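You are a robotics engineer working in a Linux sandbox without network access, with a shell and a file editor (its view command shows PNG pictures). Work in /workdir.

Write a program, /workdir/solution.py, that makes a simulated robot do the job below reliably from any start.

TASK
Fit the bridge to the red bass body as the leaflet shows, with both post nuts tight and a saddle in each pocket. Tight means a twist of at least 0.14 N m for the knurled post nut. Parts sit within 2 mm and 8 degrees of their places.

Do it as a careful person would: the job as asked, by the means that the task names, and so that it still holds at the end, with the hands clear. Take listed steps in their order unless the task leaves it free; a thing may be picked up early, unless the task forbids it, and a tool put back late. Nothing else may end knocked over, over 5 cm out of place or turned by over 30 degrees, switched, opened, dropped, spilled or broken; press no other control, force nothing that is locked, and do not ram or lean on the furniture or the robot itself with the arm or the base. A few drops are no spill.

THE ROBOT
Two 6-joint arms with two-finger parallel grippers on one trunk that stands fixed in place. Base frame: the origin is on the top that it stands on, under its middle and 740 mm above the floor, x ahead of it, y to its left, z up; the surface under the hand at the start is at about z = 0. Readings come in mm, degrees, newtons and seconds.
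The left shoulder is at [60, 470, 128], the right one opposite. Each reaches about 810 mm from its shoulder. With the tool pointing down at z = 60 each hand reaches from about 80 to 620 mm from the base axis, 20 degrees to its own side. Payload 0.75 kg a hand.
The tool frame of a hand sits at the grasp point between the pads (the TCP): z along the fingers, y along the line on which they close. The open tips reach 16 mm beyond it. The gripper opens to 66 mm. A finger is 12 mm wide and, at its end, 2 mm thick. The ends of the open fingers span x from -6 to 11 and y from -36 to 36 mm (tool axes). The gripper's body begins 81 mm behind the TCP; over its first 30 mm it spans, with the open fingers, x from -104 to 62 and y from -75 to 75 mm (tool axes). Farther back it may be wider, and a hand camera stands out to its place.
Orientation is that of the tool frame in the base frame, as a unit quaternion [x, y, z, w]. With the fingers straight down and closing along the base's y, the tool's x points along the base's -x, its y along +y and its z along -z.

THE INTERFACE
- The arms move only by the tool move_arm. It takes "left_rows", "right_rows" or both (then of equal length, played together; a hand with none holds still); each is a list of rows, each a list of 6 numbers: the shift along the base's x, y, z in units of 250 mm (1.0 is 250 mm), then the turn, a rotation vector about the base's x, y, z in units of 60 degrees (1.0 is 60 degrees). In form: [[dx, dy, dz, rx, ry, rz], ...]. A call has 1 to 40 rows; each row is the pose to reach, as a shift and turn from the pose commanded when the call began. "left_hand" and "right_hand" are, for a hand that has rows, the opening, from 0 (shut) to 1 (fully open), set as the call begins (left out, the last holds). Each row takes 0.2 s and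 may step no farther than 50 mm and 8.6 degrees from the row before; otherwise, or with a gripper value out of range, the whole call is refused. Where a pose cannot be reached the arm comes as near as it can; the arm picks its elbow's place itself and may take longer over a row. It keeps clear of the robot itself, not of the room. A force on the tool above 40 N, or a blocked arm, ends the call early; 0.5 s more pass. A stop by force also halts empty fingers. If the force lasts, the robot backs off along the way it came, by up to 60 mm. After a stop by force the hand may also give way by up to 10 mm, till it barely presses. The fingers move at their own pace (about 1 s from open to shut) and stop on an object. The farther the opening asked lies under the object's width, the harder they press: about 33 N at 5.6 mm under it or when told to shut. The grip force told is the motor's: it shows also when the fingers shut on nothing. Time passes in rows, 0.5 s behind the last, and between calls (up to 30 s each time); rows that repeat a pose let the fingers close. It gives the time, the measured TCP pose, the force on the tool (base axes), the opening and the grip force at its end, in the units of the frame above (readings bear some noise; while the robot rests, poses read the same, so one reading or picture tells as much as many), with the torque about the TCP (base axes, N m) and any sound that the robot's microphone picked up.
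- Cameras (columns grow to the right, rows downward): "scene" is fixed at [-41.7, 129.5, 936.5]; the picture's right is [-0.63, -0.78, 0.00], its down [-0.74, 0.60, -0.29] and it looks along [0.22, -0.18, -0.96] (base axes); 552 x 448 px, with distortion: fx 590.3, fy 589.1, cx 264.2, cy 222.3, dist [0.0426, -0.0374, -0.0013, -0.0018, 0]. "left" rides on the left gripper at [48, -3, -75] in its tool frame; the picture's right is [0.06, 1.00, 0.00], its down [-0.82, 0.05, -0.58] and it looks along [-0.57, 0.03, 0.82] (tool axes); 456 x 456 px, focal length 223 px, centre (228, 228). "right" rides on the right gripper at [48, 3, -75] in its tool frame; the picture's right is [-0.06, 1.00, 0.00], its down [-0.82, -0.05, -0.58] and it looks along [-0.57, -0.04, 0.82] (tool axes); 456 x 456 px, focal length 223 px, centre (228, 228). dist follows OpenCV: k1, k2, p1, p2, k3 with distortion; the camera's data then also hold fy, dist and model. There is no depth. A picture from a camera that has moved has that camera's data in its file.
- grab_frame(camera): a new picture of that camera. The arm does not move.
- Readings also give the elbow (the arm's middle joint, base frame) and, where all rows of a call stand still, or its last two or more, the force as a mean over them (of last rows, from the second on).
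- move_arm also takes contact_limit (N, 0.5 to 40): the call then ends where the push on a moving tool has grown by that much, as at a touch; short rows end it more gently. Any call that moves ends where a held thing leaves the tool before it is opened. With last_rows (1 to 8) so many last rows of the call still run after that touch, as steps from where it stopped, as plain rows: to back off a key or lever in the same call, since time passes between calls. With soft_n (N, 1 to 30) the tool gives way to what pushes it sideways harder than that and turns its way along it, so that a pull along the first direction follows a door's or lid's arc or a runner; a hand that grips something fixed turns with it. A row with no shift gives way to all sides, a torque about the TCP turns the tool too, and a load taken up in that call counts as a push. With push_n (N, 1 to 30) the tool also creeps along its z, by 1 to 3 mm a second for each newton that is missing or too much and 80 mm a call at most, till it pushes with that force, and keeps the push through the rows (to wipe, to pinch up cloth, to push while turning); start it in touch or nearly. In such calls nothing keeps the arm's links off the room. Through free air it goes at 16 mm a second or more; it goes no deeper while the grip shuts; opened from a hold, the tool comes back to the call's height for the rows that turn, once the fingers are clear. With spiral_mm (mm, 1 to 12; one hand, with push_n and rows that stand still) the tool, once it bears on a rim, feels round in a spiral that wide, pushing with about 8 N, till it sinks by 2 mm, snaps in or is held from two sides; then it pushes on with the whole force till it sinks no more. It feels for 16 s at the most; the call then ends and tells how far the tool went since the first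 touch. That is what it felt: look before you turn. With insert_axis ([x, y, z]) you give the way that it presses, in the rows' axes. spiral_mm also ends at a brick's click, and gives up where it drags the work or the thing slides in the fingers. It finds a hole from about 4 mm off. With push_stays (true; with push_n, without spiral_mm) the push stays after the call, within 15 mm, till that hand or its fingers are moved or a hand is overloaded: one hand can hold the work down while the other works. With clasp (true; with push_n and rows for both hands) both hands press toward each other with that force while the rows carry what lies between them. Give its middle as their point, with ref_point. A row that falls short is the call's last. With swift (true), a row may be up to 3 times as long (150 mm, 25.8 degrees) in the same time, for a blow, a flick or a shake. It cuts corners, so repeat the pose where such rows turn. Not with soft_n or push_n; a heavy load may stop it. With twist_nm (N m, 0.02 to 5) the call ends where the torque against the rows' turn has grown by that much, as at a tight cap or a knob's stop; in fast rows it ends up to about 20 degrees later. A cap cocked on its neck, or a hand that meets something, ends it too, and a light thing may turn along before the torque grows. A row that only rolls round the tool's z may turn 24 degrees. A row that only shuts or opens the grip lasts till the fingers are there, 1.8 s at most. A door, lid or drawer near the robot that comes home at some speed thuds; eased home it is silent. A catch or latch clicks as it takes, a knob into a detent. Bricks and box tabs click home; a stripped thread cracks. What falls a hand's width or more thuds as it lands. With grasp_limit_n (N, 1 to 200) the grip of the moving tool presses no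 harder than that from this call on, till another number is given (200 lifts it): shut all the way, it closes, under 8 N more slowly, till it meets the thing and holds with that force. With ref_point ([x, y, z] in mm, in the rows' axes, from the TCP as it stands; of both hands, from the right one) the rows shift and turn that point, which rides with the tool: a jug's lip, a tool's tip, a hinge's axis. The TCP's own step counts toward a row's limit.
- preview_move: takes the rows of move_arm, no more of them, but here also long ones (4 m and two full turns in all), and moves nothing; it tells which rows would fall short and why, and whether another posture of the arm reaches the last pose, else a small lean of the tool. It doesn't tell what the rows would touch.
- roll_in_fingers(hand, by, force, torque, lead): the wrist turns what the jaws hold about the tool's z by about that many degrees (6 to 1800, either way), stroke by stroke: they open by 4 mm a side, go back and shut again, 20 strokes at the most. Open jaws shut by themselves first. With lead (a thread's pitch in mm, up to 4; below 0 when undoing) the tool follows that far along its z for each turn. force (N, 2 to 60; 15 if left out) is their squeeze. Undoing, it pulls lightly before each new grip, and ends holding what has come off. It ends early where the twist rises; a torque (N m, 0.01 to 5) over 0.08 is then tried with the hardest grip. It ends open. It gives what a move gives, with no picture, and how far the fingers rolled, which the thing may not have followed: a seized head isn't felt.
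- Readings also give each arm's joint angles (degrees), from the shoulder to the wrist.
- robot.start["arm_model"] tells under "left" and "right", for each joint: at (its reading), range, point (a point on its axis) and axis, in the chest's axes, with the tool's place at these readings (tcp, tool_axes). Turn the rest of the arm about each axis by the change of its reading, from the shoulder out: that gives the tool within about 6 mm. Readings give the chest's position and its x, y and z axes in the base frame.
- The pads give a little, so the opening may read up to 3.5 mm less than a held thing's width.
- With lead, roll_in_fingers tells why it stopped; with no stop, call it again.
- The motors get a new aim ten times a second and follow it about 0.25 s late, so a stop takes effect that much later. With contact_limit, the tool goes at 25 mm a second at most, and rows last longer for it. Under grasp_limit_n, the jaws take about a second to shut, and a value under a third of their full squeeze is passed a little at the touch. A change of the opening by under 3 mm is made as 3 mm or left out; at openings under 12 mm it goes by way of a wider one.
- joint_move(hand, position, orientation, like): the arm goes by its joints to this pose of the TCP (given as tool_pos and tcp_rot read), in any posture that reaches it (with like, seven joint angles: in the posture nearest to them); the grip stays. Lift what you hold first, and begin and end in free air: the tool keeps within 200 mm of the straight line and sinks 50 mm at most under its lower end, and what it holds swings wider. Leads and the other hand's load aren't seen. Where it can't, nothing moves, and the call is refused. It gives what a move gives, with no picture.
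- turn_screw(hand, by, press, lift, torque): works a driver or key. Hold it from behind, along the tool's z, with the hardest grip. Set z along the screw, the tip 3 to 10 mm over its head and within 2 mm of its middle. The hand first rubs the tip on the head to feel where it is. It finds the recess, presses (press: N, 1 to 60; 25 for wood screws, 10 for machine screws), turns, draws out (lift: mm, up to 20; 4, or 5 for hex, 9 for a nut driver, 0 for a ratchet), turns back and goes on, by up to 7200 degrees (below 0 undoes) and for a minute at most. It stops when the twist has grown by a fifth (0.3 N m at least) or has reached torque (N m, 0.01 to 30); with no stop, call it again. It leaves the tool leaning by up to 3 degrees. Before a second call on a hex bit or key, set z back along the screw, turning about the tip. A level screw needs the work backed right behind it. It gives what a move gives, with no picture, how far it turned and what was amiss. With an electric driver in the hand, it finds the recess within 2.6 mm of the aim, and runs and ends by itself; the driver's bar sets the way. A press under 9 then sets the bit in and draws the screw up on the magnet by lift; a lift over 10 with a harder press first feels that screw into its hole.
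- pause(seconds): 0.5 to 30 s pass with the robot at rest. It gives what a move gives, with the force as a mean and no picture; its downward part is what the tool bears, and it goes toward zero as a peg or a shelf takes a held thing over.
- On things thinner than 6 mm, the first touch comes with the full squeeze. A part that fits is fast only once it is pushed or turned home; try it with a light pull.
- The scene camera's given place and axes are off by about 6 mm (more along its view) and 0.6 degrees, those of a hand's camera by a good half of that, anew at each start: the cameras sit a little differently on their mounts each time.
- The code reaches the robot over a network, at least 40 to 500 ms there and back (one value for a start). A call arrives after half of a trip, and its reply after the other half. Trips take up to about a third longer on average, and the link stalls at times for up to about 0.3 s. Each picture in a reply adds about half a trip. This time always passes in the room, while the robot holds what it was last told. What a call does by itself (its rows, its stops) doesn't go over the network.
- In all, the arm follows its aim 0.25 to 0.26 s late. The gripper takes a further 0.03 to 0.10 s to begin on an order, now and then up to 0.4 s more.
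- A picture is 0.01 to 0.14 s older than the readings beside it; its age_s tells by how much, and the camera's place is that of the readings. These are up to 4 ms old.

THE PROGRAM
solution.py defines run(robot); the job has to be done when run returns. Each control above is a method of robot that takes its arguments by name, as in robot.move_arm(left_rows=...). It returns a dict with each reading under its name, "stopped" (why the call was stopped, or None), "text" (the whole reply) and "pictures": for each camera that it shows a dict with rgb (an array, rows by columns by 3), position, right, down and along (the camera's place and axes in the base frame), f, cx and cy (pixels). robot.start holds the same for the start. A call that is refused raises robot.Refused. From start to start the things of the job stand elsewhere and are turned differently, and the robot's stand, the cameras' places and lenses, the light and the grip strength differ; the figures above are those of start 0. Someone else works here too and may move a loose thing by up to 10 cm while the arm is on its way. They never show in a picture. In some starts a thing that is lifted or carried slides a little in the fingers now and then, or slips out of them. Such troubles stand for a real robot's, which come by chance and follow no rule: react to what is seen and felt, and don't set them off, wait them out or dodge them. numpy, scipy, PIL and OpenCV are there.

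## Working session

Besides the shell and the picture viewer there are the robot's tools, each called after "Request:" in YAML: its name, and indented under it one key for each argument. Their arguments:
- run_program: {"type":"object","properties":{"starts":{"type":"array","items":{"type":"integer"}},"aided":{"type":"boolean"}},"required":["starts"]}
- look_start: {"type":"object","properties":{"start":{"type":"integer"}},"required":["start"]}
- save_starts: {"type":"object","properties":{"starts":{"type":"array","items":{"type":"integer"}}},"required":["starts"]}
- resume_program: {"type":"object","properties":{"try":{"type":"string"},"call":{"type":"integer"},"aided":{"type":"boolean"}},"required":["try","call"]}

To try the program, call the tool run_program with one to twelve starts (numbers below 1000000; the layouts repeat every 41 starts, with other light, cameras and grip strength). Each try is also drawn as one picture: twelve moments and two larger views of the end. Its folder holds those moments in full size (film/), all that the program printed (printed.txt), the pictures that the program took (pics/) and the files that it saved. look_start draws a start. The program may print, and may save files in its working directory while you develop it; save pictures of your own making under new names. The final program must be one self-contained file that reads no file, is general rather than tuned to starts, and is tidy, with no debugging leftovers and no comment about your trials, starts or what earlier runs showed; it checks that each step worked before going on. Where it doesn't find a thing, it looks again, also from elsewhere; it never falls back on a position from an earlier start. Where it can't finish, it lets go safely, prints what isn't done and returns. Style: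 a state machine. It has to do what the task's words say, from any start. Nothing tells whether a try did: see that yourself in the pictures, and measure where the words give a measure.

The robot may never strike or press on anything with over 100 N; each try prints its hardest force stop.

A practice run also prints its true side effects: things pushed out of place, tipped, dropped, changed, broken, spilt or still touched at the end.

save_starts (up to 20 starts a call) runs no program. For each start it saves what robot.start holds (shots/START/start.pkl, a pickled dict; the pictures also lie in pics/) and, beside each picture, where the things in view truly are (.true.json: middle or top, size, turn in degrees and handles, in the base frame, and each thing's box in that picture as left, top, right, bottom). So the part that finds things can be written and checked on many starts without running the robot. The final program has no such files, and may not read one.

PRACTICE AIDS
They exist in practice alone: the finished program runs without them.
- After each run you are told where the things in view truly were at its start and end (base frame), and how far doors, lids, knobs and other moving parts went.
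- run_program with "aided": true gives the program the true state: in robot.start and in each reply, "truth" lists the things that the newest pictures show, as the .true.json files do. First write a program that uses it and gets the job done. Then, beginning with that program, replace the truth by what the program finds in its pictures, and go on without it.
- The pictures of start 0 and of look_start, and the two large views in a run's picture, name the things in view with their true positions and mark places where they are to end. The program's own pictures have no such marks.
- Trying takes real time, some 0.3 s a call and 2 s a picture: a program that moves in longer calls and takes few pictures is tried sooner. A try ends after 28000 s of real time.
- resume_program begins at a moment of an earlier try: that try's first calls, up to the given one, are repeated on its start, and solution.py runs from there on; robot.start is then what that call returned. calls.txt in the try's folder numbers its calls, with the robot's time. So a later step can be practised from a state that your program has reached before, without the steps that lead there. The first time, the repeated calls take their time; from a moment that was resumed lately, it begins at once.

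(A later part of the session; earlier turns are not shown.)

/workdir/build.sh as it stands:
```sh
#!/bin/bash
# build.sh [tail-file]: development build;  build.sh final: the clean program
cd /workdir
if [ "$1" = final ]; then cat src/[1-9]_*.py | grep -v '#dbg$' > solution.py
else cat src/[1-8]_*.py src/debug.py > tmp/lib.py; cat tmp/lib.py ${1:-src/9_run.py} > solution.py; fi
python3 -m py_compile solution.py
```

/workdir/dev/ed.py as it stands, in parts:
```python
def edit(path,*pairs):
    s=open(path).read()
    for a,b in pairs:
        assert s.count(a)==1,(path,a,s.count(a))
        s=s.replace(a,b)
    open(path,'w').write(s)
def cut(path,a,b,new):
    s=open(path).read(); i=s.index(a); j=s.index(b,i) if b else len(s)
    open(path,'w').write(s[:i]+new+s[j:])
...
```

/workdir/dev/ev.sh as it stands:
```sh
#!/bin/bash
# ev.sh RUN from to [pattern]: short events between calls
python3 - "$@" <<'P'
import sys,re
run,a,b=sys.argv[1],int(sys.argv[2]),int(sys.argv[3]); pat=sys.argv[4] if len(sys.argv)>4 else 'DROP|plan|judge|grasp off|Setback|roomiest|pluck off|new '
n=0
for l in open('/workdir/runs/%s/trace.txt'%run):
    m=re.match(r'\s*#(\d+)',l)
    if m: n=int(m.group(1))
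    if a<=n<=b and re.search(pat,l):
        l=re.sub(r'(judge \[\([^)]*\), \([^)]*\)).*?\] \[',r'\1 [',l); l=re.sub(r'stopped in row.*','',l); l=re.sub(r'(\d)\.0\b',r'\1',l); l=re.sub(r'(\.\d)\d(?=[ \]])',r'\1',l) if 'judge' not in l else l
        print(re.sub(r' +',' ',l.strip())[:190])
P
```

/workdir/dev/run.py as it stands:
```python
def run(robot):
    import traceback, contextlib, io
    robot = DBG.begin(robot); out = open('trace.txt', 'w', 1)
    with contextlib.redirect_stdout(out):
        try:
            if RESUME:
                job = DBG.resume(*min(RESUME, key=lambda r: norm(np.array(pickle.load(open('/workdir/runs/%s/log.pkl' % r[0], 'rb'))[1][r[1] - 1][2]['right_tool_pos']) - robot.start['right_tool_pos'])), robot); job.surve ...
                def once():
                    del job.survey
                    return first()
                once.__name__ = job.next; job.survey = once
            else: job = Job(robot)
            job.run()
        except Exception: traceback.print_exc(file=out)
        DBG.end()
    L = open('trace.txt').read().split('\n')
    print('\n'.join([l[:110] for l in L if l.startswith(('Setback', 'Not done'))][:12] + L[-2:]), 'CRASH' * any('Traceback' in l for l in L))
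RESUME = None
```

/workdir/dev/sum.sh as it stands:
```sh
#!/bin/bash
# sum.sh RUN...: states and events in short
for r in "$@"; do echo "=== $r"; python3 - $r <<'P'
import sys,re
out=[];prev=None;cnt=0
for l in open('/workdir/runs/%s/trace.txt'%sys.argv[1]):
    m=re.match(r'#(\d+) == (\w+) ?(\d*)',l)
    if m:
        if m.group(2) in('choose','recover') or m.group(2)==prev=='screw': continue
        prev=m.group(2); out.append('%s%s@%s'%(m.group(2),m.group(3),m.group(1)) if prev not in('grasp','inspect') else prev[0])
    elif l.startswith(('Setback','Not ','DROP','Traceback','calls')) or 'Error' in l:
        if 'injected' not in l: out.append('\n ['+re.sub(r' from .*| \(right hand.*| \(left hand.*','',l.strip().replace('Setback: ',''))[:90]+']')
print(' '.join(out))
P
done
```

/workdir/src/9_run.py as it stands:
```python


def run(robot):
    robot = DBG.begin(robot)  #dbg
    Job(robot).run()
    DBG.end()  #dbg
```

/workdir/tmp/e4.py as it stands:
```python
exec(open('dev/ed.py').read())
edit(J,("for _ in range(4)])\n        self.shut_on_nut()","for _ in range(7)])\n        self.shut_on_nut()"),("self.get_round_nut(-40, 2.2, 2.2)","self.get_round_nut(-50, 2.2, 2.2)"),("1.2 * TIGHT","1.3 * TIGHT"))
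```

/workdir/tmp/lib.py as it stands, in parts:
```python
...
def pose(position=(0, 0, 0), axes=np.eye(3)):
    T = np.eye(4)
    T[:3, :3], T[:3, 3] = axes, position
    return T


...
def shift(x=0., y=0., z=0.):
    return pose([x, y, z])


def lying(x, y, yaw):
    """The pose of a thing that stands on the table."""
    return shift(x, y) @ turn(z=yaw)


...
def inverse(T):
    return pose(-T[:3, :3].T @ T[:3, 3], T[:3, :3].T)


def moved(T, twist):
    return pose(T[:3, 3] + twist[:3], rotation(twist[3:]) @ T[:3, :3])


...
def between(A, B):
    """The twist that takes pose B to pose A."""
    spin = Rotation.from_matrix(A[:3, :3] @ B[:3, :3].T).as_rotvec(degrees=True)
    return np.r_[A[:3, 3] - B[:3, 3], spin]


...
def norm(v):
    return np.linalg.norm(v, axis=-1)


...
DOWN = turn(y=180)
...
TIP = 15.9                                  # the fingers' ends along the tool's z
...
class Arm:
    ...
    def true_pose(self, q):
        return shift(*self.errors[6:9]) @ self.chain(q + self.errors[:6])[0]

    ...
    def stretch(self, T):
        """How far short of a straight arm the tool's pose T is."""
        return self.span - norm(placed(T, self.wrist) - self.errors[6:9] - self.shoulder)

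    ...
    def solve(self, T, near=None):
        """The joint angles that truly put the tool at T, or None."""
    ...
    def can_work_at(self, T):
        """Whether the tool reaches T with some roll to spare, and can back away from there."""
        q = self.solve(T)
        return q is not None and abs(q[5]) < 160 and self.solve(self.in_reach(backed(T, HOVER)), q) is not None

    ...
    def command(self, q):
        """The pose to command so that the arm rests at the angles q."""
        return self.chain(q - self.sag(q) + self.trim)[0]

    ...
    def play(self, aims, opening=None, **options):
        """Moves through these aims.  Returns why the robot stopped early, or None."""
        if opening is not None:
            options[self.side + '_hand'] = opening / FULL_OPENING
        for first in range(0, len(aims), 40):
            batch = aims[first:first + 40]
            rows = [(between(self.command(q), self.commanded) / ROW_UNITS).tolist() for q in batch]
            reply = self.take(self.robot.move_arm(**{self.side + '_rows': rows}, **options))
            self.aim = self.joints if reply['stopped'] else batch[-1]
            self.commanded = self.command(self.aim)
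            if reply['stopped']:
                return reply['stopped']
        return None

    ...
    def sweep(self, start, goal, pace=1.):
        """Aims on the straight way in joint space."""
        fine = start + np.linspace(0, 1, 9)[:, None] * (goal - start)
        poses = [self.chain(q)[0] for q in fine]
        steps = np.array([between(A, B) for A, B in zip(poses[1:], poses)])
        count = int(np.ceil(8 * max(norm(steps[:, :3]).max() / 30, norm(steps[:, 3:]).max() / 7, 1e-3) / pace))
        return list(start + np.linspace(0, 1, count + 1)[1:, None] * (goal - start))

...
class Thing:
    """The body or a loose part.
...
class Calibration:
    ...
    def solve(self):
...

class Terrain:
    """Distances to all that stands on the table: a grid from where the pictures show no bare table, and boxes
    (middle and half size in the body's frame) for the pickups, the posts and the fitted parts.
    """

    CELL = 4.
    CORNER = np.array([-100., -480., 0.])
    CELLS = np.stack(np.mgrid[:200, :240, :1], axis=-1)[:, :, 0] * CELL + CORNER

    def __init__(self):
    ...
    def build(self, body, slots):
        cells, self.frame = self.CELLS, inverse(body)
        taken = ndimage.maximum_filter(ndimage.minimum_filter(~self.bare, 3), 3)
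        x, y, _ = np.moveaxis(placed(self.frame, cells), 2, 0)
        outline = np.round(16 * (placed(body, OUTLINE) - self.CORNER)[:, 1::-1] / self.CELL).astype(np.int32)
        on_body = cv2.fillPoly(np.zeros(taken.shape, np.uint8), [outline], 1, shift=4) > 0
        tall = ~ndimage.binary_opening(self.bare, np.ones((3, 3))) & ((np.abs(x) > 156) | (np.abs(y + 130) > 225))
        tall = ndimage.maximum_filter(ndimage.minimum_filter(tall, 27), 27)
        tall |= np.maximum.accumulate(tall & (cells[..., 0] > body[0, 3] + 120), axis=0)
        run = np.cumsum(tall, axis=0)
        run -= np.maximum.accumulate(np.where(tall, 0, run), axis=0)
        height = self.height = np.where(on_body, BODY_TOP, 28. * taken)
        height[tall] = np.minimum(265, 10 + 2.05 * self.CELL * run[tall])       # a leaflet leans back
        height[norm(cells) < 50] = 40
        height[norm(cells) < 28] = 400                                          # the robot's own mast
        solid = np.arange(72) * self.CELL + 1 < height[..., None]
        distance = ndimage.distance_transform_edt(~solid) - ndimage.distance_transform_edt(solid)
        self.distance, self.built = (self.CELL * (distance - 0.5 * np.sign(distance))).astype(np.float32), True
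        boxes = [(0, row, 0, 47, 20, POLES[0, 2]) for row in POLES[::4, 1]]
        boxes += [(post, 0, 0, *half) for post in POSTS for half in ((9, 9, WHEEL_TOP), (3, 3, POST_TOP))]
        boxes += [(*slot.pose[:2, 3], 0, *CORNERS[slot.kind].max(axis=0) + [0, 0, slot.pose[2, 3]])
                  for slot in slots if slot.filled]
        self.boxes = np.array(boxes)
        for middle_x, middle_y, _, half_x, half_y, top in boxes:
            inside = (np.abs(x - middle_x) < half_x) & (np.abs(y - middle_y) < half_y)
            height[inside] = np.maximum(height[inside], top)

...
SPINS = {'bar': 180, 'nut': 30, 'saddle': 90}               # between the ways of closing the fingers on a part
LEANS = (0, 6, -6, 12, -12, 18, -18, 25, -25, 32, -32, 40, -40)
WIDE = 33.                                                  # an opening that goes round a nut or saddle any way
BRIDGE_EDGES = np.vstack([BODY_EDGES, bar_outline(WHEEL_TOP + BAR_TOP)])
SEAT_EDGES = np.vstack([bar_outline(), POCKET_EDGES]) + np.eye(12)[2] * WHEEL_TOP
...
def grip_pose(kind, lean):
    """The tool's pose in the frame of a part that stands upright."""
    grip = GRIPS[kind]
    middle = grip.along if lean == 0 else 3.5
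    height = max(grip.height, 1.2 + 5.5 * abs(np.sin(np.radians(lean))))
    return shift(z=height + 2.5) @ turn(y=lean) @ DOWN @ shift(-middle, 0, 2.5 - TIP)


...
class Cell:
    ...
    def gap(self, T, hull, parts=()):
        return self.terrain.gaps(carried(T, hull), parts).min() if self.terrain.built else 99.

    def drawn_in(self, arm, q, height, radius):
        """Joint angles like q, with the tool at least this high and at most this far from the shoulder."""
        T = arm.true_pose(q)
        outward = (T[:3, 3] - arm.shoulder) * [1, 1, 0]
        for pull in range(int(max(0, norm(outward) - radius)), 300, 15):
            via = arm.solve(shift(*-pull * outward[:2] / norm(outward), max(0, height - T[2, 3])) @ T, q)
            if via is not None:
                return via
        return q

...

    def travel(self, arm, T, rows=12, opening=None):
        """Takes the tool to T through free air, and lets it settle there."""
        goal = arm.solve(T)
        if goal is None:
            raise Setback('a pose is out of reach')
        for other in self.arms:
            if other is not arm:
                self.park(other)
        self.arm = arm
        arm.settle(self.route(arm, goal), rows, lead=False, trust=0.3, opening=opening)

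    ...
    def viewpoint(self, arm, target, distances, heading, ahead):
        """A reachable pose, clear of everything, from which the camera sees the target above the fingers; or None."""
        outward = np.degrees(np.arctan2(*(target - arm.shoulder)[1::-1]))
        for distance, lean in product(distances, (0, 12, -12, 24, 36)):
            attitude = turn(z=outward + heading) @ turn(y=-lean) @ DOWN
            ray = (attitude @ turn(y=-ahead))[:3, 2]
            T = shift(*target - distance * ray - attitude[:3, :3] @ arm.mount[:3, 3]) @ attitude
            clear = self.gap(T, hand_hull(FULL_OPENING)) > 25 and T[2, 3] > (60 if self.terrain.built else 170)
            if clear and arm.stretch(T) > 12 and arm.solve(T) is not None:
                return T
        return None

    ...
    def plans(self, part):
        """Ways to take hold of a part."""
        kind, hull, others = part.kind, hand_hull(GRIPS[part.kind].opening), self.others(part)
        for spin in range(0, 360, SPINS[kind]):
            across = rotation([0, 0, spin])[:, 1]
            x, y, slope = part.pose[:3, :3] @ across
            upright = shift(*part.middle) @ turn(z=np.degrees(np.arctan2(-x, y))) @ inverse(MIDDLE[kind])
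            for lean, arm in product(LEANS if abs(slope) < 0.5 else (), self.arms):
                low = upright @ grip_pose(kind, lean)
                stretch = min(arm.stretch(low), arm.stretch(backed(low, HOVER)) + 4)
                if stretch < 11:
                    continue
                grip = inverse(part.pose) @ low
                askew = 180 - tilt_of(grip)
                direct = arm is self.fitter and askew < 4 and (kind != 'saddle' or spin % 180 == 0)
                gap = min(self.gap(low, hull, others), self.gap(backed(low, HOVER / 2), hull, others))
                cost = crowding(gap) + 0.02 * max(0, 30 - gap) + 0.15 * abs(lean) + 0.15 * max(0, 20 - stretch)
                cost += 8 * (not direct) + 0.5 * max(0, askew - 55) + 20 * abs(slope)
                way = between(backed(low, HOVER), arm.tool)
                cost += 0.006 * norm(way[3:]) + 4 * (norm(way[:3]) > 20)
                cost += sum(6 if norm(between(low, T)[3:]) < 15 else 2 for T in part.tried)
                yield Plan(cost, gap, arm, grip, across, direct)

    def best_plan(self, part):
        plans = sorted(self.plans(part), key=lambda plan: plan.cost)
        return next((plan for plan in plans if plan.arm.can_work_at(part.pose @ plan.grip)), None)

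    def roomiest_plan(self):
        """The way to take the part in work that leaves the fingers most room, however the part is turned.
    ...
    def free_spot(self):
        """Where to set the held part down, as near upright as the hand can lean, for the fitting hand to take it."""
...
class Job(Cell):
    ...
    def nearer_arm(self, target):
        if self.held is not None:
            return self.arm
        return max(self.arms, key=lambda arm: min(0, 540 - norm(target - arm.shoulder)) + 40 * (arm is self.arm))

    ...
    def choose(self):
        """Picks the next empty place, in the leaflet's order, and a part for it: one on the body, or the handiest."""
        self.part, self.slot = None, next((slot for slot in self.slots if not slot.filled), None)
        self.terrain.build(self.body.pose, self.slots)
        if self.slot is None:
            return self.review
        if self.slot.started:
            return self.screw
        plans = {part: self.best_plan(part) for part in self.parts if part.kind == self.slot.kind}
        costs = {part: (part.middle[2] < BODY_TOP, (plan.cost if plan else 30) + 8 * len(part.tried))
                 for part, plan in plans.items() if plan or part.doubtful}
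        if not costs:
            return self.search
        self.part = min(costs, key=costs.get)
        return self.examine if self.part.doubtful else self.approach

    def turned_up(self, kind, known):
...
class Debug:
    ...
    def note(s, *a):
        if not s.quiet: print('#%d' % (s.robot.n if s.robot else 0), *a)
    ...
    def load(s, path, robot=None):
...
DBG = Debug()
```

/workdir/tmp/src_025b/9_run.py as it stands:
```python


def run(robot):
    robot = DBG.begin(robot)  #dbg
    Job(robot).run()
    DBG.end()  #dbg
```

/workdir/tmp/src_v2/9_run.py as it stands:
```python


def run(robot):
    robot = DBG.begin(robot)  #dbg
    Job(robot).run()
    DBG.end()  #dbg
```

View /workdir/runs/048_start20/film.png

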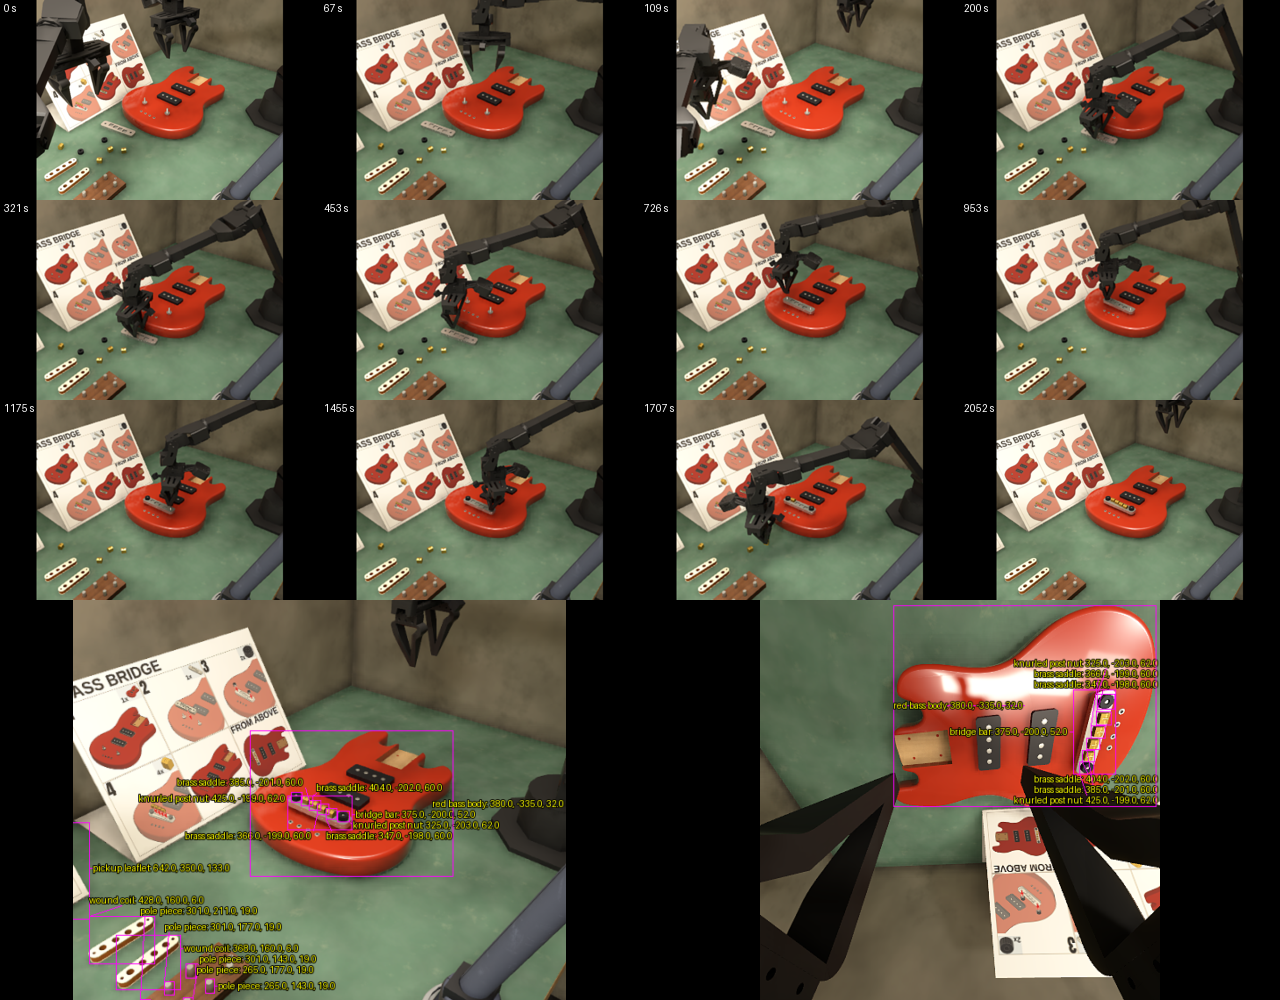

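```bash
cd /workdir && cat dev/ed.py && python3 - <<'P'
exec(open('dev/ed.py').read())
edit(A,("""            self.aim = self.joints if reply['stopped'] else batch[-1]
            self.commanded = self.command(self.aim)
            if reply['stopped']:
                return reply['stopped']
""","""            stopped = reply['stopped'] or ('a row falls short' if 'out of reach' in reply['text'] else None)
            self.aim = self.joints if stopped else batch[-1]
            self.commanded = self.command(self.aim)
            if stopped:
                return stopped
"""))
edit(W,("""        height[norm(cells) < 50] = 40
        height[norm(cells) < 28] = 400                                          # the robot's own mast
""","""        for radius, top in MAST:
            height[norm(cells) < radius] = top
"""),("""class Terrain:
""","""MAST = ((64, 50), (46, 85), (30, 400))      # radii and heights of the room that the robot keeps round its mast


class Terrain:
"""))
edit(C,("""        for spin in range(0, 360, SPINS[kind]):
""","""        for spin, (along, aside) in product(range(0, 360, SPINS[kind]), OFF_CENTRE if kind == 'bar' else [(0, 0)]):
"""),("""                low = upright @ grip_pose(kind, lean)
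""","""                low = upright @ shift(along, aside) @ grip_pose(kind, lean)
"""),("""                direct = arm is self.fitter and askew < 4 and (kind != 'saddle' or spin % 180 == 0)
""","""                direct = arm is self.fitter and askew < 4 and not along and (kind != 'saddle' or spin % 180 == 0)
"""),("""                cost += 8 * (not direct) + 0.5 * max(0, askew - 55) + 20 * abs(slope)
""","""                cost += 8 * (not direct) + 0.5 * max(0, askew - 55) + 20 * abs(slope) + 0.4 * abs(along) + abs(aside)
"""),("""WIDE = 33.""","""OFF_CENTRE = list(product((0, 25, -25), (0, 5, -5)))        # grips on the bar, along it and across it
WIDE = 33."""))
edit(J,("""        return self.examine if self.part.doubtful else self.approach
""","""        cramped = self.part.kind != 'bar' and plans[self.part] and plans[self.part].gap < -2
        return self.examine if self.part.doubtful or cramped else self.approach
"""))
P
./build.sh dev/run.py; cat > /tmp/t.py <<'P'
exec(open('tmp/lib.py').read())
DBG.quiet=True
j=DBG.load('runs/048_start33/ck/465_choose.pkl')
for kind,x,y,yaw in [('saddle',49.4,61.6,88),('saddle',56,63,88),('saddle',83,-50,-39),('nut',87,-6,0),('saddle',100,10,44),('saddle',24,95,-85),('saddle',74,43,22),('saddle',69,72,111),('saddle',108,-9,24),('saddle',27,-195,0),('bar',125,24,15),('bar',73,153,44)]:
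    j.part=Thing(kind,lying(x,y,yaw)); j.parts=[j.part]
    p=j.best_plan(j.part)
    print(kind,x,y,round(p.cost,1),round(p.gap,1),p.arm.side,between(j.part.pose@p.grip,DOWN).round(0),end=' | ')
    if kind!='bar':
        j.arm=j.nearer_arm(j.part.middle); T,p=j.roomiest_plan(); print(round(p.cost,1),round(p.gap,1),p.arm.side,between(T,DOWN).round(0),end='')
    print()
j=DBG.load('runs/048_start20/ck/054_approach.pkl')
import time;t=time.time()
for p in sorted(j.plans(j.part),key=lambda p:p.cost)[:8]: print(round(p.cost,1),round(p.gap,1),p.arm.side,between(p.grip,DOWN).round(0),p.arm.can_work_at(j.part.pose@p.grip))
print(time.time()-t)
P
python3 /tmp/t.py
```

```text
def edit(path,*pairs):
    s=open(path).read()
    for a,b in pairs:
        assert s.count(a)==1,(path,a,s.count(a))
        s=s.replace(a,b)
    open(path,'w').write(s)
def cut(path,a,b,new):
    s=open(path).read(); i=s.index(a); j=s.index(b,i) if b else len(s)
    open(path,'w').write(s[:i]+new+s[j:])
G,V,A,W,C,J=['/workdir/src/'+n for n in ('1_geometry.py','2_vision.py','3_arm.py','4_world.py','5_cell.py','6_job.py')]
saddle 49.4 61.6 51.9 -2.2 right [ 55.  61.  20.  61.  -1. 167.] | 4.3 3.5 right [58. 67. 18. -4. 15. 32.]
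saddle 56 63 24.7 1.8 left [65. 63. 18.  0. 25. -2.] | 0.7 5.4 right [63. 65. 18. -2. 15. 17.]
saddle 83 -50 14.4 11.8 left [ 88. -54.  20.   4.  12. -39.] | 0.7 16.2 right [ 90. -50.  18.  -0.  15.   2.]
nut 87 -6 15.1 13.4 left [94. -6. 17.  0. 18.  0.] | 4.7 7.7 right [94. -6. 17. -0. 15.  2.]
saddle 100 10 14.4 12.8 right [104.  14.  20.  -5.  11.  44.] | 0.5 3.3 right [105.  13.  19.   0.   0.  32.]
saddle 24 95 18.6 10.9 left [35. 96. 16. -2. 40.  5.] | 10.5 3.0 right [37. 95. 16. -1. 30.  2.]
saddle 74 43 15.2 11.4 left [81. 46. 19. -3. 18. 22.] | 0.7 8.1 right [81. 43. 18. -0. 15.  2.]
saddle 69 72 13.4 9.0 right [74. 74. 21. -1.  6. 21.] | 0.7 9.7 right [76. 72. 18. -0. 15.  2.]
saddle 108 -9 6.0 7.6 right [110.  -8.  21.   0.  -0.  24.] | -3.8 5.6 right [110.  -8.  19.   0.   0.  17.]
saddle 27 -195 62.6 -4.1 right [  38. -195.   16.    0.   40.    0.] | 5.4 4.3 right [  35. -190.   16.   -8.   29.   31.]
bar 125 24 4.5 11.3 right [128.  25.  18.   0.   0.  15.] | 
bar 73 153 15.4 10.4 left [ 78. 158.  17.  -7.  17.  44.] | 
63.1 -2.0 right [32.  5. 17. -0. 18. -0.] True
64.1 -2.5 right [31.  5. 17. -0. 12. -0.] True
66.3 -3.0 right [30.  5. 17. -0.  6. -0.] True
67.1 -2.8 right [ 26.   5.  19.  28.   0. 178.] True
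69.0 -3.6 right [28.  5. 18. -0. -0. -0.] True
69.0 -3.3 right [ 24.   5.  19.  19.   0. 179.] True
71.2 -3.8 right [ 23.   5.  18.   9.   0. 180.] True
71.3 -7.0 right [ -3.   5.  18.  -0.   0. 180.] True
0.1781013011932373
```

```bash
cd /workdir && sed -i "s/^RESUME = .*/RESUME = [('048_start33', 465), ('048_start20', 54)]/" dev/run.py && ./build.sh dev/run.py && ls runs/048_start33/ck | grep 465; ls runs/048_start20/ck | grep 054
```

```text
465_approach.pkl
465_choose.pkl
054_approach.pkl
```

Request:
resume_program:
  try: "048_start33"
  call: 465
  aided: true

```text
start 33: the program ran to its end; ended at 1600 s after 0 calls; force stops 0; side effects: none; picture: runs/051_start33/film.png
truly, at the start (base frame, mm): bridge bar middle [401.0, 181.0, 5.0], turned 86.0 degrees; brass saddle middle [391.0, 130.0, 8.0], turned -119.0 degrees; brass saddle middle [212.0, 82.0, 8.0], turned -153.0 degrees; brass saddle middle [56.0, 63.0, 8.0], turned -2.0 degrees; brass saddle middle [214.0, 181.0, 8.0], turned 83.0 degrees; knurled post nut middle [364.0, 81.0, 5.0], turned -76.0 degrees; knurled post nut middle [309.0, 127.0, 5.0], turned -22.0 degrees; red bass body middle [333.0, -174.0, 32.0], turned -90.0 degrees; wound coil middle [378.0, 310.0, 6.0], turned -93.0 degrees; bridge leaflet middle [601.0, -63.0, 133.0], turned -90.0 degrees; wound coil middle [318.0, 310.0, 6.0], turned -88.0 degrees; pole piece middle [251.0, 293.0, 19.0], turned 90.0 degrees; pole piece middle [251.0, 327.0, 19.0], turned 90.0 degrees; pole piece middle [251.0, 259.0, 19.0], turned 90.0 degrees; pole piece middle [251.0, 361.0, 19.0], turned 90.0 degrees; pole piece middle [215.0, 293.0, 19.0], turned 90.0 degrees
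truly, at the end (base frame, mm): bridge bar middle [328.0, -41.0, 52.0], turned 91.0 degrees; brass saddle middle [337.0, -41.0, 60.0], turned -89.0 degrees; brass saddle middle [357.0, -43.0, 60.0], turned -89.0 degrees; brass saddle middle [56.0, 63.0, 8.0], turned -2.0 degrees; brass saddle middle [318.0, -40.0, 60.0], turned 92.0 degrees; knurled post nut middle [277.0, -42.0, 62.0], turned 137.0 degrees; knurled post nut middle [377.0, -40.0, 62.0], turned 165.0 degrees; red bass body middle [330.0, -175.0, 32.0], turned -89.0 degrees; bridge leaflet middle [601.0, -63.0, 133.0], turned -90.0 degrees; pole piece middle [251.0, 361.0, 19.0], turned 90.0 degrees; pole piece middle [251.0, 327.0, 19.0], turned 90.0 degrees; pole piece middle [215.0, 361.0, 19.0], turned 90.0 degrees; wound coil middle [318.0, 310.0, 6.0], turned -88.0 degrees; pole piece middle [251.0, 293.0, 19.0], turned 90.0 degrees; wound coil middle [378.0, 310.0, 6.0], turned -93.0 degrees; pole piece middle [215.0, 327.0, 19.0], turned 90.0 degrees
calls 0 real s 0 cpu 1
 CRASH
```

```bash
cd /workdir && tail -8 runs/051_start33/trace.txt; grep -n "RESUME" dev/fault.py | cut -c1-260
```

```text
  File "solution.py", line 1988, in run
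    job = DBG.resume(*min(RESUME, key=lambda r: norm(np.array(pickle.load(open('/workdir/runs/%s/log.pkl' % r[0], 'rb'))[1][r[1] - 1][2]['right_tool_pos']) - robot.start['right_tool_pos'])), robot); job.survey_, first = job.survey, getattr(job, job.next)
                      ~~~^^^^^^^^^^^^^^^^^^^^^^^^^^^^^^^^^^^^^^^^^^^^^^^^^^^^^^^^^^^^^^^^^^^^^^^^^^^^^^^^^^^^^^^^^^^^^^^^^^^^^^^^^^^^^^^^^^^^^^^^^^^^^^^^^^^^^^^^^^^^^^^^^^^^^^^^^^^^^^^^^^^^
  File "solution.py", line 1988, in <lambda>
    job = DBG.resume(*min(RESUME, key=lambda r: norm(np.array(pickle.load(open('/workdir/runs/%s/log.pkl' % r[0], 'rb'))[1][r[1] - 1][2]['right_tool_pos']) - robot.start['right_tool_pos'])), robot); job.survey_, first = job.survey, getattr(job, job.next)
                                                              ~~~~~~~~~~~~~~~~~~~~~~~~~~~~~~~~~~~~~~~~~~~~~~~~~~~~~~~~~~~~~~~~~~~~~~~~~~^^^^^^^^^^^^^^^^^^
KeyError: 'right_tool_pos'
calls 0 real s 0 cpu 1
19:            if RESUME:
20:                job = DBG.resume(*min(RESUME, key=lambda r: norm(np.array(pickle.load(open('/workdir/runs/%s/log.pkl' % r[0], 'rb'))[1][r[1] - 1][2]['right_tool_pos']) - robot.start['right_tool_pos'])), robot); job.survey_, first = job.survey, getattr(job, 
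31:RESUME = None
```

```bash
cd /workdir && sed -i "s/key=lambda r: norm(/key=lambda r: len(RESUME) > 1 and norm(/" dev/run.py dev/fault.py && sed -i "s/^RESUME = .*/RESUME = [('048_start33', 465)]/" dev/run.py && ./build.sh dev/run.py
```

```text
(no output)
```

Request:
resume_program:
  try: "048_start33"
  call: 465
  aided: true

```text
start 33: the program ran to its end; ended at 1752 s after 41 calls; force stops 0; side effects: none; picture: runs/052_start33/film.png
truly, at the start (base frame, mm): bridge bar middle [401.0, 181.0, 5.0], turned 86.0 degrees; brass saddle middle [391.0, 130.0, 8.0], turned -119.0 degrees; brass saddle middle [212.0, 82.0, 8.0], turned -153.0 degrees; brass saddle middle [56.0, 63.0, 8.0], turned -2.0 degrees; brass saddle middle [214.0, 181.0, 8.0], turned 83.0 degrees; knurled post nut middle [364.0, 81.0, 5.0], turned -76.0 degrees; knurled post nut middle [309.0, 127.0, 5.0], turned -22.0 degrees; red bass body middle [333.0, -174.0, 32.0], turned -90.0 degrees; wound coil middle [378.0, 310.0, 6.0], turned -93.0 degrees; bridge leaflet middle [601.0, -63.0, 133.0], turned -90.0 degrees; wound coil middle [318.0, 310.0, 6.0], turned -88.0 degrees; pole piece middle [251.0, 293.0, 19.0], turned 90.0 degrees; pole piece middle [251.0, 327.0, 19.0], turned 90.0 degrees; pole piece middle [251.0, 259.0, 19.0], turned 90.0 degrees; pole piece middle [251.0, 361.0, 19.0], turned 90.0 degrees; pole piece middle [215.0, 293.0, 19.0], turned 90.0 degrees
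truly, at the end (base frame, mm): bridge bar middle [328.0, -41.0, 52.0], turned 91.0 degrees; brass saddle middle [337.0, -41.0, 60.0], turned -89.0 degrees; brass saddle middle [357.0, -43.0, 60.0], turned -89.0 degrees; brass saddle middle [299.0, -38.0, 60.0], turned 91.0 degrees; brass saddle middle [318.0, -40.0, 60.0], turned 92.0 degrees; knurled post nut middle [277.0, -42.0, 62.0], turned 137.0 degrees; knurled post nut middle [377.0, -40.0, 62.0], turned 165.0 degrees; pole piece middle [251.0, 361.0, 19.0], turned 90.0 degrees; pole piece middle [251.0, 327.0, 19.0], turned 90.0 degrees; pole piece middle [215.0, 361.0, 19.0], turned 90.0 degrees; wound coil middle [318.0, 310.0, 6.0], turned -88.0 degrees; pole piece middle [251.0, 293.0, 19.0], turned 90.0 degrees; wound coil middle [378.0, 310.0, 6.0], turned -93.0 degrees; pole piece middle [215.0, 327.0, 19.0], turned 90.0 degrees; pole piece middle [215.0, 293.0, 19.0], turned 90.0 degrees; pole piece middle [251.0, 259.0, 19.0], turned 90.0 degrees
calls 506 real s 109 cpu 7
```

```bash
cd /workdir && dev/sum.sh 052_start33; dev/ev.sh 052_start33 0 999 'plan|measure|grasp off|Setback|judge|stopped|roomiest|pluck off|spot|tight r' | cut -c1-150 | head -40;  sed -i "s/^RESUME = .*/RESUME = [('048_start20', 54)]/" dev/run.py && ./build.sh dev/run.py
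```

```text
=== 052_start33
approach6@465 g set_down6@476 approach6@483 g fit_saddle6@492 i review@503 finish6@505 
 [calls 506 real s 109 cpu 7]
#465 plan saddle right 49.6 False [ 55.4 61.2 20.2 61.5 -0. 169.1]
#468 measure saddle 98 0.8 0.8 [46.3 61. -0.6 0.4 0.0 93.7] ('TRUE', [56, 63, 8], -2, 0)
#468 plan saddle right 49 False [ 52.3 61.3 19.5 -60.3 -1.9 -165.8]
#470 measure saddle 90 0.8 0.8 [47.5 60.7 0.2 0.5 0.2 89.2]
#473 measure saddle 61 0.7 0.7 [46.6 61. 0.0 0.5 0.1 91.1]
#473 grasp off [-0.1 -1.2 0.5 -0.8 0.0 -1.5]
#476 spot 3.7 [ 140. -180. -150.]
#476 tight route 5.7 18.4
#483 plan saddle right 4.6 True [ 142.3 -178.1 21.1 0. -0. 30.0]
#485 measure saddle 90 1 1 [ 139.1 -177.3 -0.1 0.2 0.0 -149.1] ('TRUE', [141, -177, 8], 119, 0)
#485 plan saddle right 0 True [ 141.3 -176.0 20.9 -0. -0. 30.8]
#487 measure saddle 88 0.9 0.9 [ 140.1 -177.2 -1.7 0.0 0.0 -149.7]
#489 measure saddle 88 0.9 0.9 [ 139.9 -177.3 -1.1 0.2 0. -150.4]
#489 grasp off [ 0.1 -0.6 -1.5 0.1 0.0 0.7]
```

Request:
resume_program:
  try: "048_start20"
  call: 54
  aided: true

```text
start 20: the program ran to its end; ended at 1602 s after 427 calls; force stops 0; side effects: none; picture: runs/053_start20/film.png
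truly, at the start (base frame, mm): bridge bar middle [437.0, -60.0, 5.0], turned -78.0 degrees; brass saddle middle [348.0, -1.0, 8.0], turned -40.0 degrees; brass saddle middle [372.0, 71.0, 8.0], turned -55.0 degrees; brass saddle middle [507.0, 108.0, 8.0], turned 28.0 degrees; brass saddle middle [383.0, 22.0, 8.0], turned -8.0 degrees; knurled post nut middle [430.0, 3.0, 5.0], turned 133.0 degrees; knurled post nut middle [445.0, 83.0, 5.0], turned -88.0 degrees; pole piece middle [301.0, 109.0, 19.0], turned 90.0 degrees; pole piece middle [301.0, 143.0, 19.0], turned 90.0 degrees; pole piece middle [265.0, 109.0, 19.0], turned 90.0 degrees; pole piece middle [301.0, 177.0, 19.0], turned 90.0 degrees; pole piece middle [265.0, 143.0, 19.0], turned 90.0 degrees; pole piece middle [265.0, 177.0, 19.0], turned 90.0 degrees; wound coil middle [368.0, 160.0, 6.0], turned -88.0 degrees; pole piece middle [301.0, 211.0, 19.0], turned 90.0 degrees; pole piece middle [265.0, 211.0, 19.0], turned 90.0 degrees
truly, at the end (base frame, mm): bridge bar middle [380.0, -190.0, 52.0], turned -89.0 degrees; brass saddle middle [408.0, -193.0, 60.0], turned -90.0 degrees; brass saddle middle [389.0, -191.0, 60.0], turned -90.0 degrees; brass saddle middle [351.0, -187.0, 60.0], turned 90.0 degrees; brass saddle middle [370.0, -189.0, 60.0], turned -89.0 degrees; knurled post nut middle [330.0, -191.0, 62.0], turned -33.0 degrees; knurled post nut middle [430.0, -190.0, 62.0], turned 141.0 degrees; red bass body middle [381.0, -324.0, 32.0], turned -89.0 degrees; pole piece middle [301.0, 211.0, 19.0], turned 90.0 degrees; pole piece middle [301.0, 177.0, 19.0], turned 90.0 degrees; pole piece middle [265.0, 177.0, 19.0], turned 90.0 degrees; pole piece middle [301.0, 143.0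, 19.0], turned 90.0 degrees; wound coil middle [368.0, 160.0, 6.0], turned -88.0 degrees; pole piece middle [265.0, 143.0, 19.0], turned 90.0 degrees; pickup leaflet middle [642.0, 350.0, 133.0], turned -90.0 degrees; wound coil middle [428.0, 160.0, 6.0], turned -93.0 degrees
calls 481 real s 1097 cpu 43
```

```bash
cd /workdir && dev/sum.sh 053_start20; dev/ev.sh 053_start20 0 110 'plan|measure|grasp off|Setback|judge|stopped|roomiest|pluck off|spot|tight r|in hand' | cut -c1-150 | head -40
```

```text
=== 053_start20
approach0@54 g set_down0@64 approach0@72 g fit_bar0@81 i approach1@94 g set_down1@105 approach1@111 g start_nut1@121 screw1@137 tighten1@185 approach2@215 g set_down2@228 approach2@236 g start_nut2@246 screw2@258 tighten2@304 approach3@333 g fit_saddle3@345 i approach4@357 g set_down4@371 approach4@377 g fit_saddle4@388 i approach5@398 g set_down5@408 approach5@415 g fit_saddle5@427 i approach6@437 g set_down6@450 approach6@456 g fit_saddle6@466 i review@476 finish6@480 
 [calls 481 real s 1097 cpu 43]
#54 plan bar right 63.1 False [388.9 -61.1 16.1 -2.0 17.9 13.1]
#56 measure bar 185 0.7 0.7 [359.4 -73.3 -0.3 0.0 0.0 13.2] ('TRUE', [358, -77, 5], -77, 0)
#56 plan bar right 58 False [389.9 -61.0 16.7 -2.0 17.9 13.1]
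#58 measure bar 187 0.8 0.8 [359.0 -73.7 -0.6 -0.0 -0.2 13.2]
#61 measure bar 191 0.8 0.8 [358.8 -73.6 -0.7 -0.2 -0.2 13.2]
#61 grasp off [-0.6 -0.1 -0.2 -0.0 -0.1 0.1]
#64 in hand 172 0.8 0.8 change [ 1.0 -0.0 1.0 0.2 -0.0 0.1] at [26.0 -0.0 27.2 ] width 27.7
#64 spot 1.6 [260. -40. 0.]
#66 in hand 162 0.8 0.8 change [-0.0 0.0 -0.0 0.0 -0.3 -0.0] at [26.0 -0.0 27.1] width 27.7
#72 plan bar right 4.1 True [263.7 -39.7 17.7 0. -0. 0. ]
#74 measure bar 240 0.9 0.9 [260.3 -39.8 -0.9 0.0 -0.0 0.0] ('TRUE', [260, -43, 5], -90, 0)
#74 plan bar right 0 True [263.3 -39.9 16.7 -0. -0. 0.0]
#76 measure bar 245 0.9 0.9 [260.5 -40.0 -0.9 0.0 -0.1 0.1 ]
#78 measure bar 235 0.9 0.9 [260.5 -40.1 -0.9 0. -0.2 -0. ]
#78 grasp off [ 0.4 -0.7 1.1 0.1 0.1 0.0]
#81 in hand 205 0.8 0.8 change [-0.0 -0.0 0.0 -0.1 -0.3 0.0] at [ 3.4 -0.0 18.8] width 27.8
#83 in hand 198 0.8 0.8 change [-0.0 -0.0 0.0 0.0 -0.1 -0.0] at [ 3.4 -0.0 18.9] width 27.8
#86 in hand 201 0.8 0.8 change [-0.0 -0.0 -0.0 0.0 0.0 -0.0] at [ 3.4 -0.0 18.9] width 27.8
#88 in hand 205 0.8 0.8 change [ 0.0 0.0 -0.0 -0.0 0.2 0.0] at [ 3.4 -0. 18.9 ] width 27.8
#91 in hand 201 0.8 0.8 change [-0.0 -0.0 -0.0 0.0 -0.0 0.0] at [ 3.4 -0.0 18.8] width 27.8
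#94 plan nut left 12.5 False [444.3 87.5 17.7 0. 0. -60. ]
#97 measure nut 69 0.9 0.9 [444.7 87.4 -1.5 -0.0 -0.0 -0. ] ('TRUE', [383, -190, 52], -90, 0)
#97 plan nut left 8.1 False [445.0 87. 16.1 0. 0. -60. ]
#99 measure nut 67 0.9 0.9 [444.7 87.2 -1.8 -0.1 -0.1 -0. ]
#102 measure nut 57 0.7 0.7 [444.6 87.2 -1.7 -0.0 -0.0 0. ]
#102 grasp off [ 0.3 -0.1 0.6 0.0 -0.0 -0.1]
#105 in hand 39 0.8 0.8 change [-0.3 0.1 0.5 -0.0 -0.9 -0. ] at [ 0.4 0.1 18.9] width 16.8
#105 spot 1.6 [300. 20. 0.]
#107 in hand 34 0.6 0.6 change [-0.1 -0.0 0.2 -0.0 -0.4 -0. ] at [ 0.3 0.0 19.1] width 16.8
```

```bash
cd /workdir && sed -i "s/^RESUME = .*/RESUME = [('048_start33', 468)]/" dev/run.py && ./build.sh dev/run.py
```

```text
(no output)
```

Request:
resume_program:
  try: "048_start33"
  call: 468
  aided: true

```text
start 33: the program ran to its end; ended at 1842 s after 58 calls; force stops 0; side effects: none; picture: runs/054_start33/film.png
truly, at the start (base frame, mm): bridge bar middle [401.0, 181.0, 5.0], turned 86.0 degrees; brass saddle middle [391.0, 130.0, 8.0], turned -119.0 degrees; brass saddle middle [212.0, 82.0, 8.0], turned -153.0 degrees; brass saddle middle [56.0, 63.0, 8.0], turned -2.0 degrees; brass saddle middle [214.0, 181.0, 8.0], turned 83.0 degrees; knurled post nut middle [364.0, 81.0, 5.0], turned -76.0 degrees; knurled post nut middle [309.0, 127.0, 5.0], turned -22.0 degrees; red bass body middle [333.0, -174.0, 32.0], turned -90.0 degrees; wound coil middle [378.0, 310.0, 6.0], turned -93.0 degrees; bridge leaflet middle [601.0, -63.0, 133.0], turned -90.0 degrees; wound coil middle [318.0, 310.0, 6.0], turned -88.0 degrees; pole piece middle [251.0, 293.0, 19.0], turned 90.0 degrees; pole piece middle [251.0, 327.0, 19.0], turned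 90.0 degrees; pole piece middle [251.0, 259.0, 19.0], turned 90.0 degrees; pole piece middle [251.0, 361.0, 19.0], turned 90.0 degrees; pole piece middle [215.0, 293.0, 19.0], turned 90.0 degrees
truly, at the end (base frame, mm): bridge bar middle [328.0, -41.0, 52.0], turned 91.0 degrees; brass saddle middle [337.0, -41.0, 60.0], turned -89.0 degrees; brass saddle middle [357.0, -43.0, 60.0], turned -89.0 degrees; brass saddle middle [299.0, -38.0, 60.0], turned -89.0 degrees; brass saddle middle [318.0, -40.0, 60.0], turned 92.0 degrees; knurled post nut middle [277.0, -42.0, 62.0], turned 137.0 degrees; knurled post nut middle [377.0, -40.0, 62.0], turned 165.0 degrees; pole piece middle [251.0, 361.0, 19.0], turned 90.0 degrees; pole piece middle [251.0, 327.0, 19.0], turned 90.0 degrees; wound coil middle [318.0, 310.0, 6.0], turned -88.0 degrees; wound coil middle [378.0, 310.0, 6.0], turned -93.0 degrees; pole piece middle [251.0, 293.0, 19.0], turned 90.0 degrees; pole piece middle [215.0, 327.0, 19.0], turned 90.0 degrees; pole piece middle [215.0, 293.0, 19.0], turned 90.0 degrees; pole piece middle [251.0, 259.0, 19.0], turned 90.0 degrees; pole piece middle [215.0, 259.0, 19.0], turned 90.0 degrees
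Setback: the left arm: a row falls short
calls 526 real s 138 cpu 12
```

```bash
cd /workdir && dev/sum.sh 054_start33; dev/ev.sh 054_start33 0 999 'plan|grasp off|Setback|judge|stopped|roomiest|pluck off|spot|tight r|in hand' | cut -c1-150 | head -30
```

```text
=== 054_start33
g 
 [the left arm: a row falls short] examine6@471 pluck6@480 set_down6@487 examine6@493 approach6@500 g fit_saddle6@511 i review@523 finish6@525 
 [calls 526 real s 138 cpu 12]
Setback: the left arm: a row falls short
#474 tight route 17.6 20
#477 tight route 17.3 20
#480 judge [(0.87, 1, -1, 6), (0.85, 1, -1, 6) [49.84 61.4 -0.91 -0.15 1.19 87.91] ('TRUE', [357, -43, 60], -89, 0)
#480 roomiest 5.1 [-267.8 112.4 17.7 -31.2 -18.0 -116.7]
#484 pluck off [ 0.8 -1.3 0.0 0.3 0.0 0.3] ('TRUE', [330, -175, 32], -89, 0)
#487 in hand 48 0.9 0.9 change [ 3.3 0.1 -0.6 -0.2 0.6 -0.0] at [ 9.7 0.1 17.7 ] width 10.7
#487 spot 0.4 [ 100. 80. -120.]
#489 in hand 42 1 1 change [ 0.0 -0.0 -0.0 -0.0 0.0 -0.0] at [ 9.8 0.1 17.6 ] width 10.7
#500 judge [(0.83, 0, 0, 6), (0.83, 0, 0, 6) [99.32 81.7 -0.46 -0.51 -0.09 59.47] ('TRUE', [330, -175, 32], -89, 0)
#500 plan saddle right 4.8 True [100.5 83.9 20.6 0. -0. 59.4]
#503 plan saddle right 0.4 True [100.0 83.5 21.6 -0. -0. 60.8]
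#508 grasp off [-0.4 -0.7 -0.7 -0.0 -0.2 0.1]
#511 in hand 36 0.9 0.9 change [-0.1 -0.2 0.8 0.0 0.4 -0.1] at [ 1.7 -0.2 21.1] width 10.7
#513 in hand 36 1 1 change [-0.2 -0.0 0.6 0.2 0.1 -0.1] at [ 1.4 -0.2 21.8] width 10.7
#517 in hand 35 0.9 0.9 change [ 1.3 0.2 -1.0 0.0 2.6 0.1] at [ 2.7 -0.0 20.8] width 10.7
#520 in hand 28 0.7 0.7 change [ 0.4 -0.1 -1.2 0.0 -0.3 0.1] at [ 3.2 -0.1 19.6] width 10.7
```

```bash
cd /workdir && python3 - <<'P'
exec(open('dev/ed.py').read())
cut(C,"    def drawn_in(","    def travel(",'''    def drawn_in(self, arm, q, height, radius, ahead):
        """Joint angles like q, with the tool at least this high, this near to the shoulder and this far ahead."""
        T = arm.true_pose(q)
        T = shift(max(0, ahead - T[0, 3]), 0, max(0, height - T[2, 3])) @ T
        outward = (T[:3, 3] - arm.shoulder)[:2]
        for pull in range(int(max(0, norm(outward) - radius)), 300, 15):
            via = arm.solve(shift(*-pull * outward / norm(outward)) @ T, q)
            if via is not None:
                return via
        return q

    def route(self, arm, goal):
        """Aims that lead to the goal, as clear of everything as can be."""
        hull, routes = self.hull(arm), []
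        for (height, radius), ahead, ends in product(DETOURS, (-999, 200), ((0, 1), (0,), (1,))):
            vias = [self.drawn_in(arm, (arm.aim, goal)[end], height, radius, ahead) for end in ends]
            stops = [arm.aim] + vias + [goal]
            aims = [q for a, b in zip(stops, stops[1:]) if norm(a - b) > 0.01 for q in arm.sweep(a, b)] or [goal]
            poses = [arm.true_pose(q) for q in [arm.aim] + aims]
            poses += [moved(A, between(B, A) / 2) for A, B in zip(poses, poses[1:])]
            gaps = [min(self.gap(T, hull), T[2, 3] - TIP - 10) for T in poses]
            allowed = min(20, gaps[0] - 1, gaps[len(aims)] - 1)
            if min(gaps) >= allowed:
                return aims
            routes.append((allowed - min(gaps), len(routes), aims))
        DBG.note('tight route', round(min(routes)[0], 1), round(allowed, 1))  #dbg
        return min(routes)[2]

''')
edit(C,("BRIDGE_EDGES = ","DETOURS = [(0, 999), (110, 999), (140, 520), (190, 440), (250, 360), (320, 330)]    # heights and radii\nBRIDGE_EDGES = "))
P
sed -i "s/^RESUME = .*/RESUME = None/" dev/run.py; ./build.sh dev/run.py; cat > /tmp/t.py <<'P'
exec(open('tmp/lib.py').read())
import time
j=DBG.load('runs/054_start33/ck/471_examine.pkl')
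part=j.part; arm=j.nearer_arm(part.middle); arm.opening=66
for h in np.array([0,110,-110,55,-55])+25:
    T=j.viewpoint(arm,part.middle,range(150,330,15),h,22)
    if T is None: continue
    q=arm.solve(T); t=time.time(); r=j.route(arm,q); print(arm.side,h,T[:3,3].round(),len(r),round(time.time()-t,2),round(min(j.gap(arm.true_pose(x),j.hull(arm)) for x in r),1)); arm.aim=q
j=DBG.load('runs/052_start33/ck/476_set_down.pkl'); arm=j.arm
X=j.free_spot(); q=arm.solve(shift(z=25)@X@inverse(j.held)); r=j.route(arm,q); print(len(r),[round(j.gap(arm.true_pose(x),j.hull(arm))) for x in r])
P
python3 /tmp/t.py
```

```text
left -85 [103.  59.  60.] 31 0.09 22.3
#0 tight route 18.1 20
left 80 [-76.  94. 108.] 46 0.68 1.9
#0 tight route 17.1 20
left -30 [76. 93. 70.] 37 0.55 2.9
#0 spot 3.7 [ 140. -180. -150.]
50 [39, 49, 47, 63, 58, 55, 53, 50, 48, 46, 44, 42, 41, 39, 38, 37, 36, 35, 34, 34, 34, 33, 33, 33, 33, 33, 33, 33, 34, 34, 34, 35, 35, 36, 36, 37, 38, 39, 40, 41, 42, 44, 45, 46, 48, 49, 38, 35, 32, 21]
```

```bash
cd /workdir && python3 - <<'P'
exec(open('dev/ed.py').read())
edit(C,("""            if clear and arm.stretch(T) > 12 and arm.solve(T) is not None:
""","""            if clear and T[0, 3] > 0 and arm.stretch(T) > 12 and arm.solve(T) is not None:
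"""))
P
./build.sh dev/run.py; python3 /tmp/t.py | head -5
```

```text
left -85 [103.  59.  60.] 31 0.09 22.3
left -30 [76. 93. 70.] 9 0.01 21.6
#0 spot 3.7 [ 140. -180. -150.]
50 [39, 49, 47, 63, 58, 55, 53, 50, 48, 46, 44, 42, 41, 39, 38, 37, 36, 35, 34, 34, 34, 33, 33, 33, 33, 33, 33, 33, 34, 34, 34, 35, 35, 36, 36, 37, 38, 39, 40, 41, 42, 44, 45, 46, 48, 49, 38, 35, 32, 21]
```

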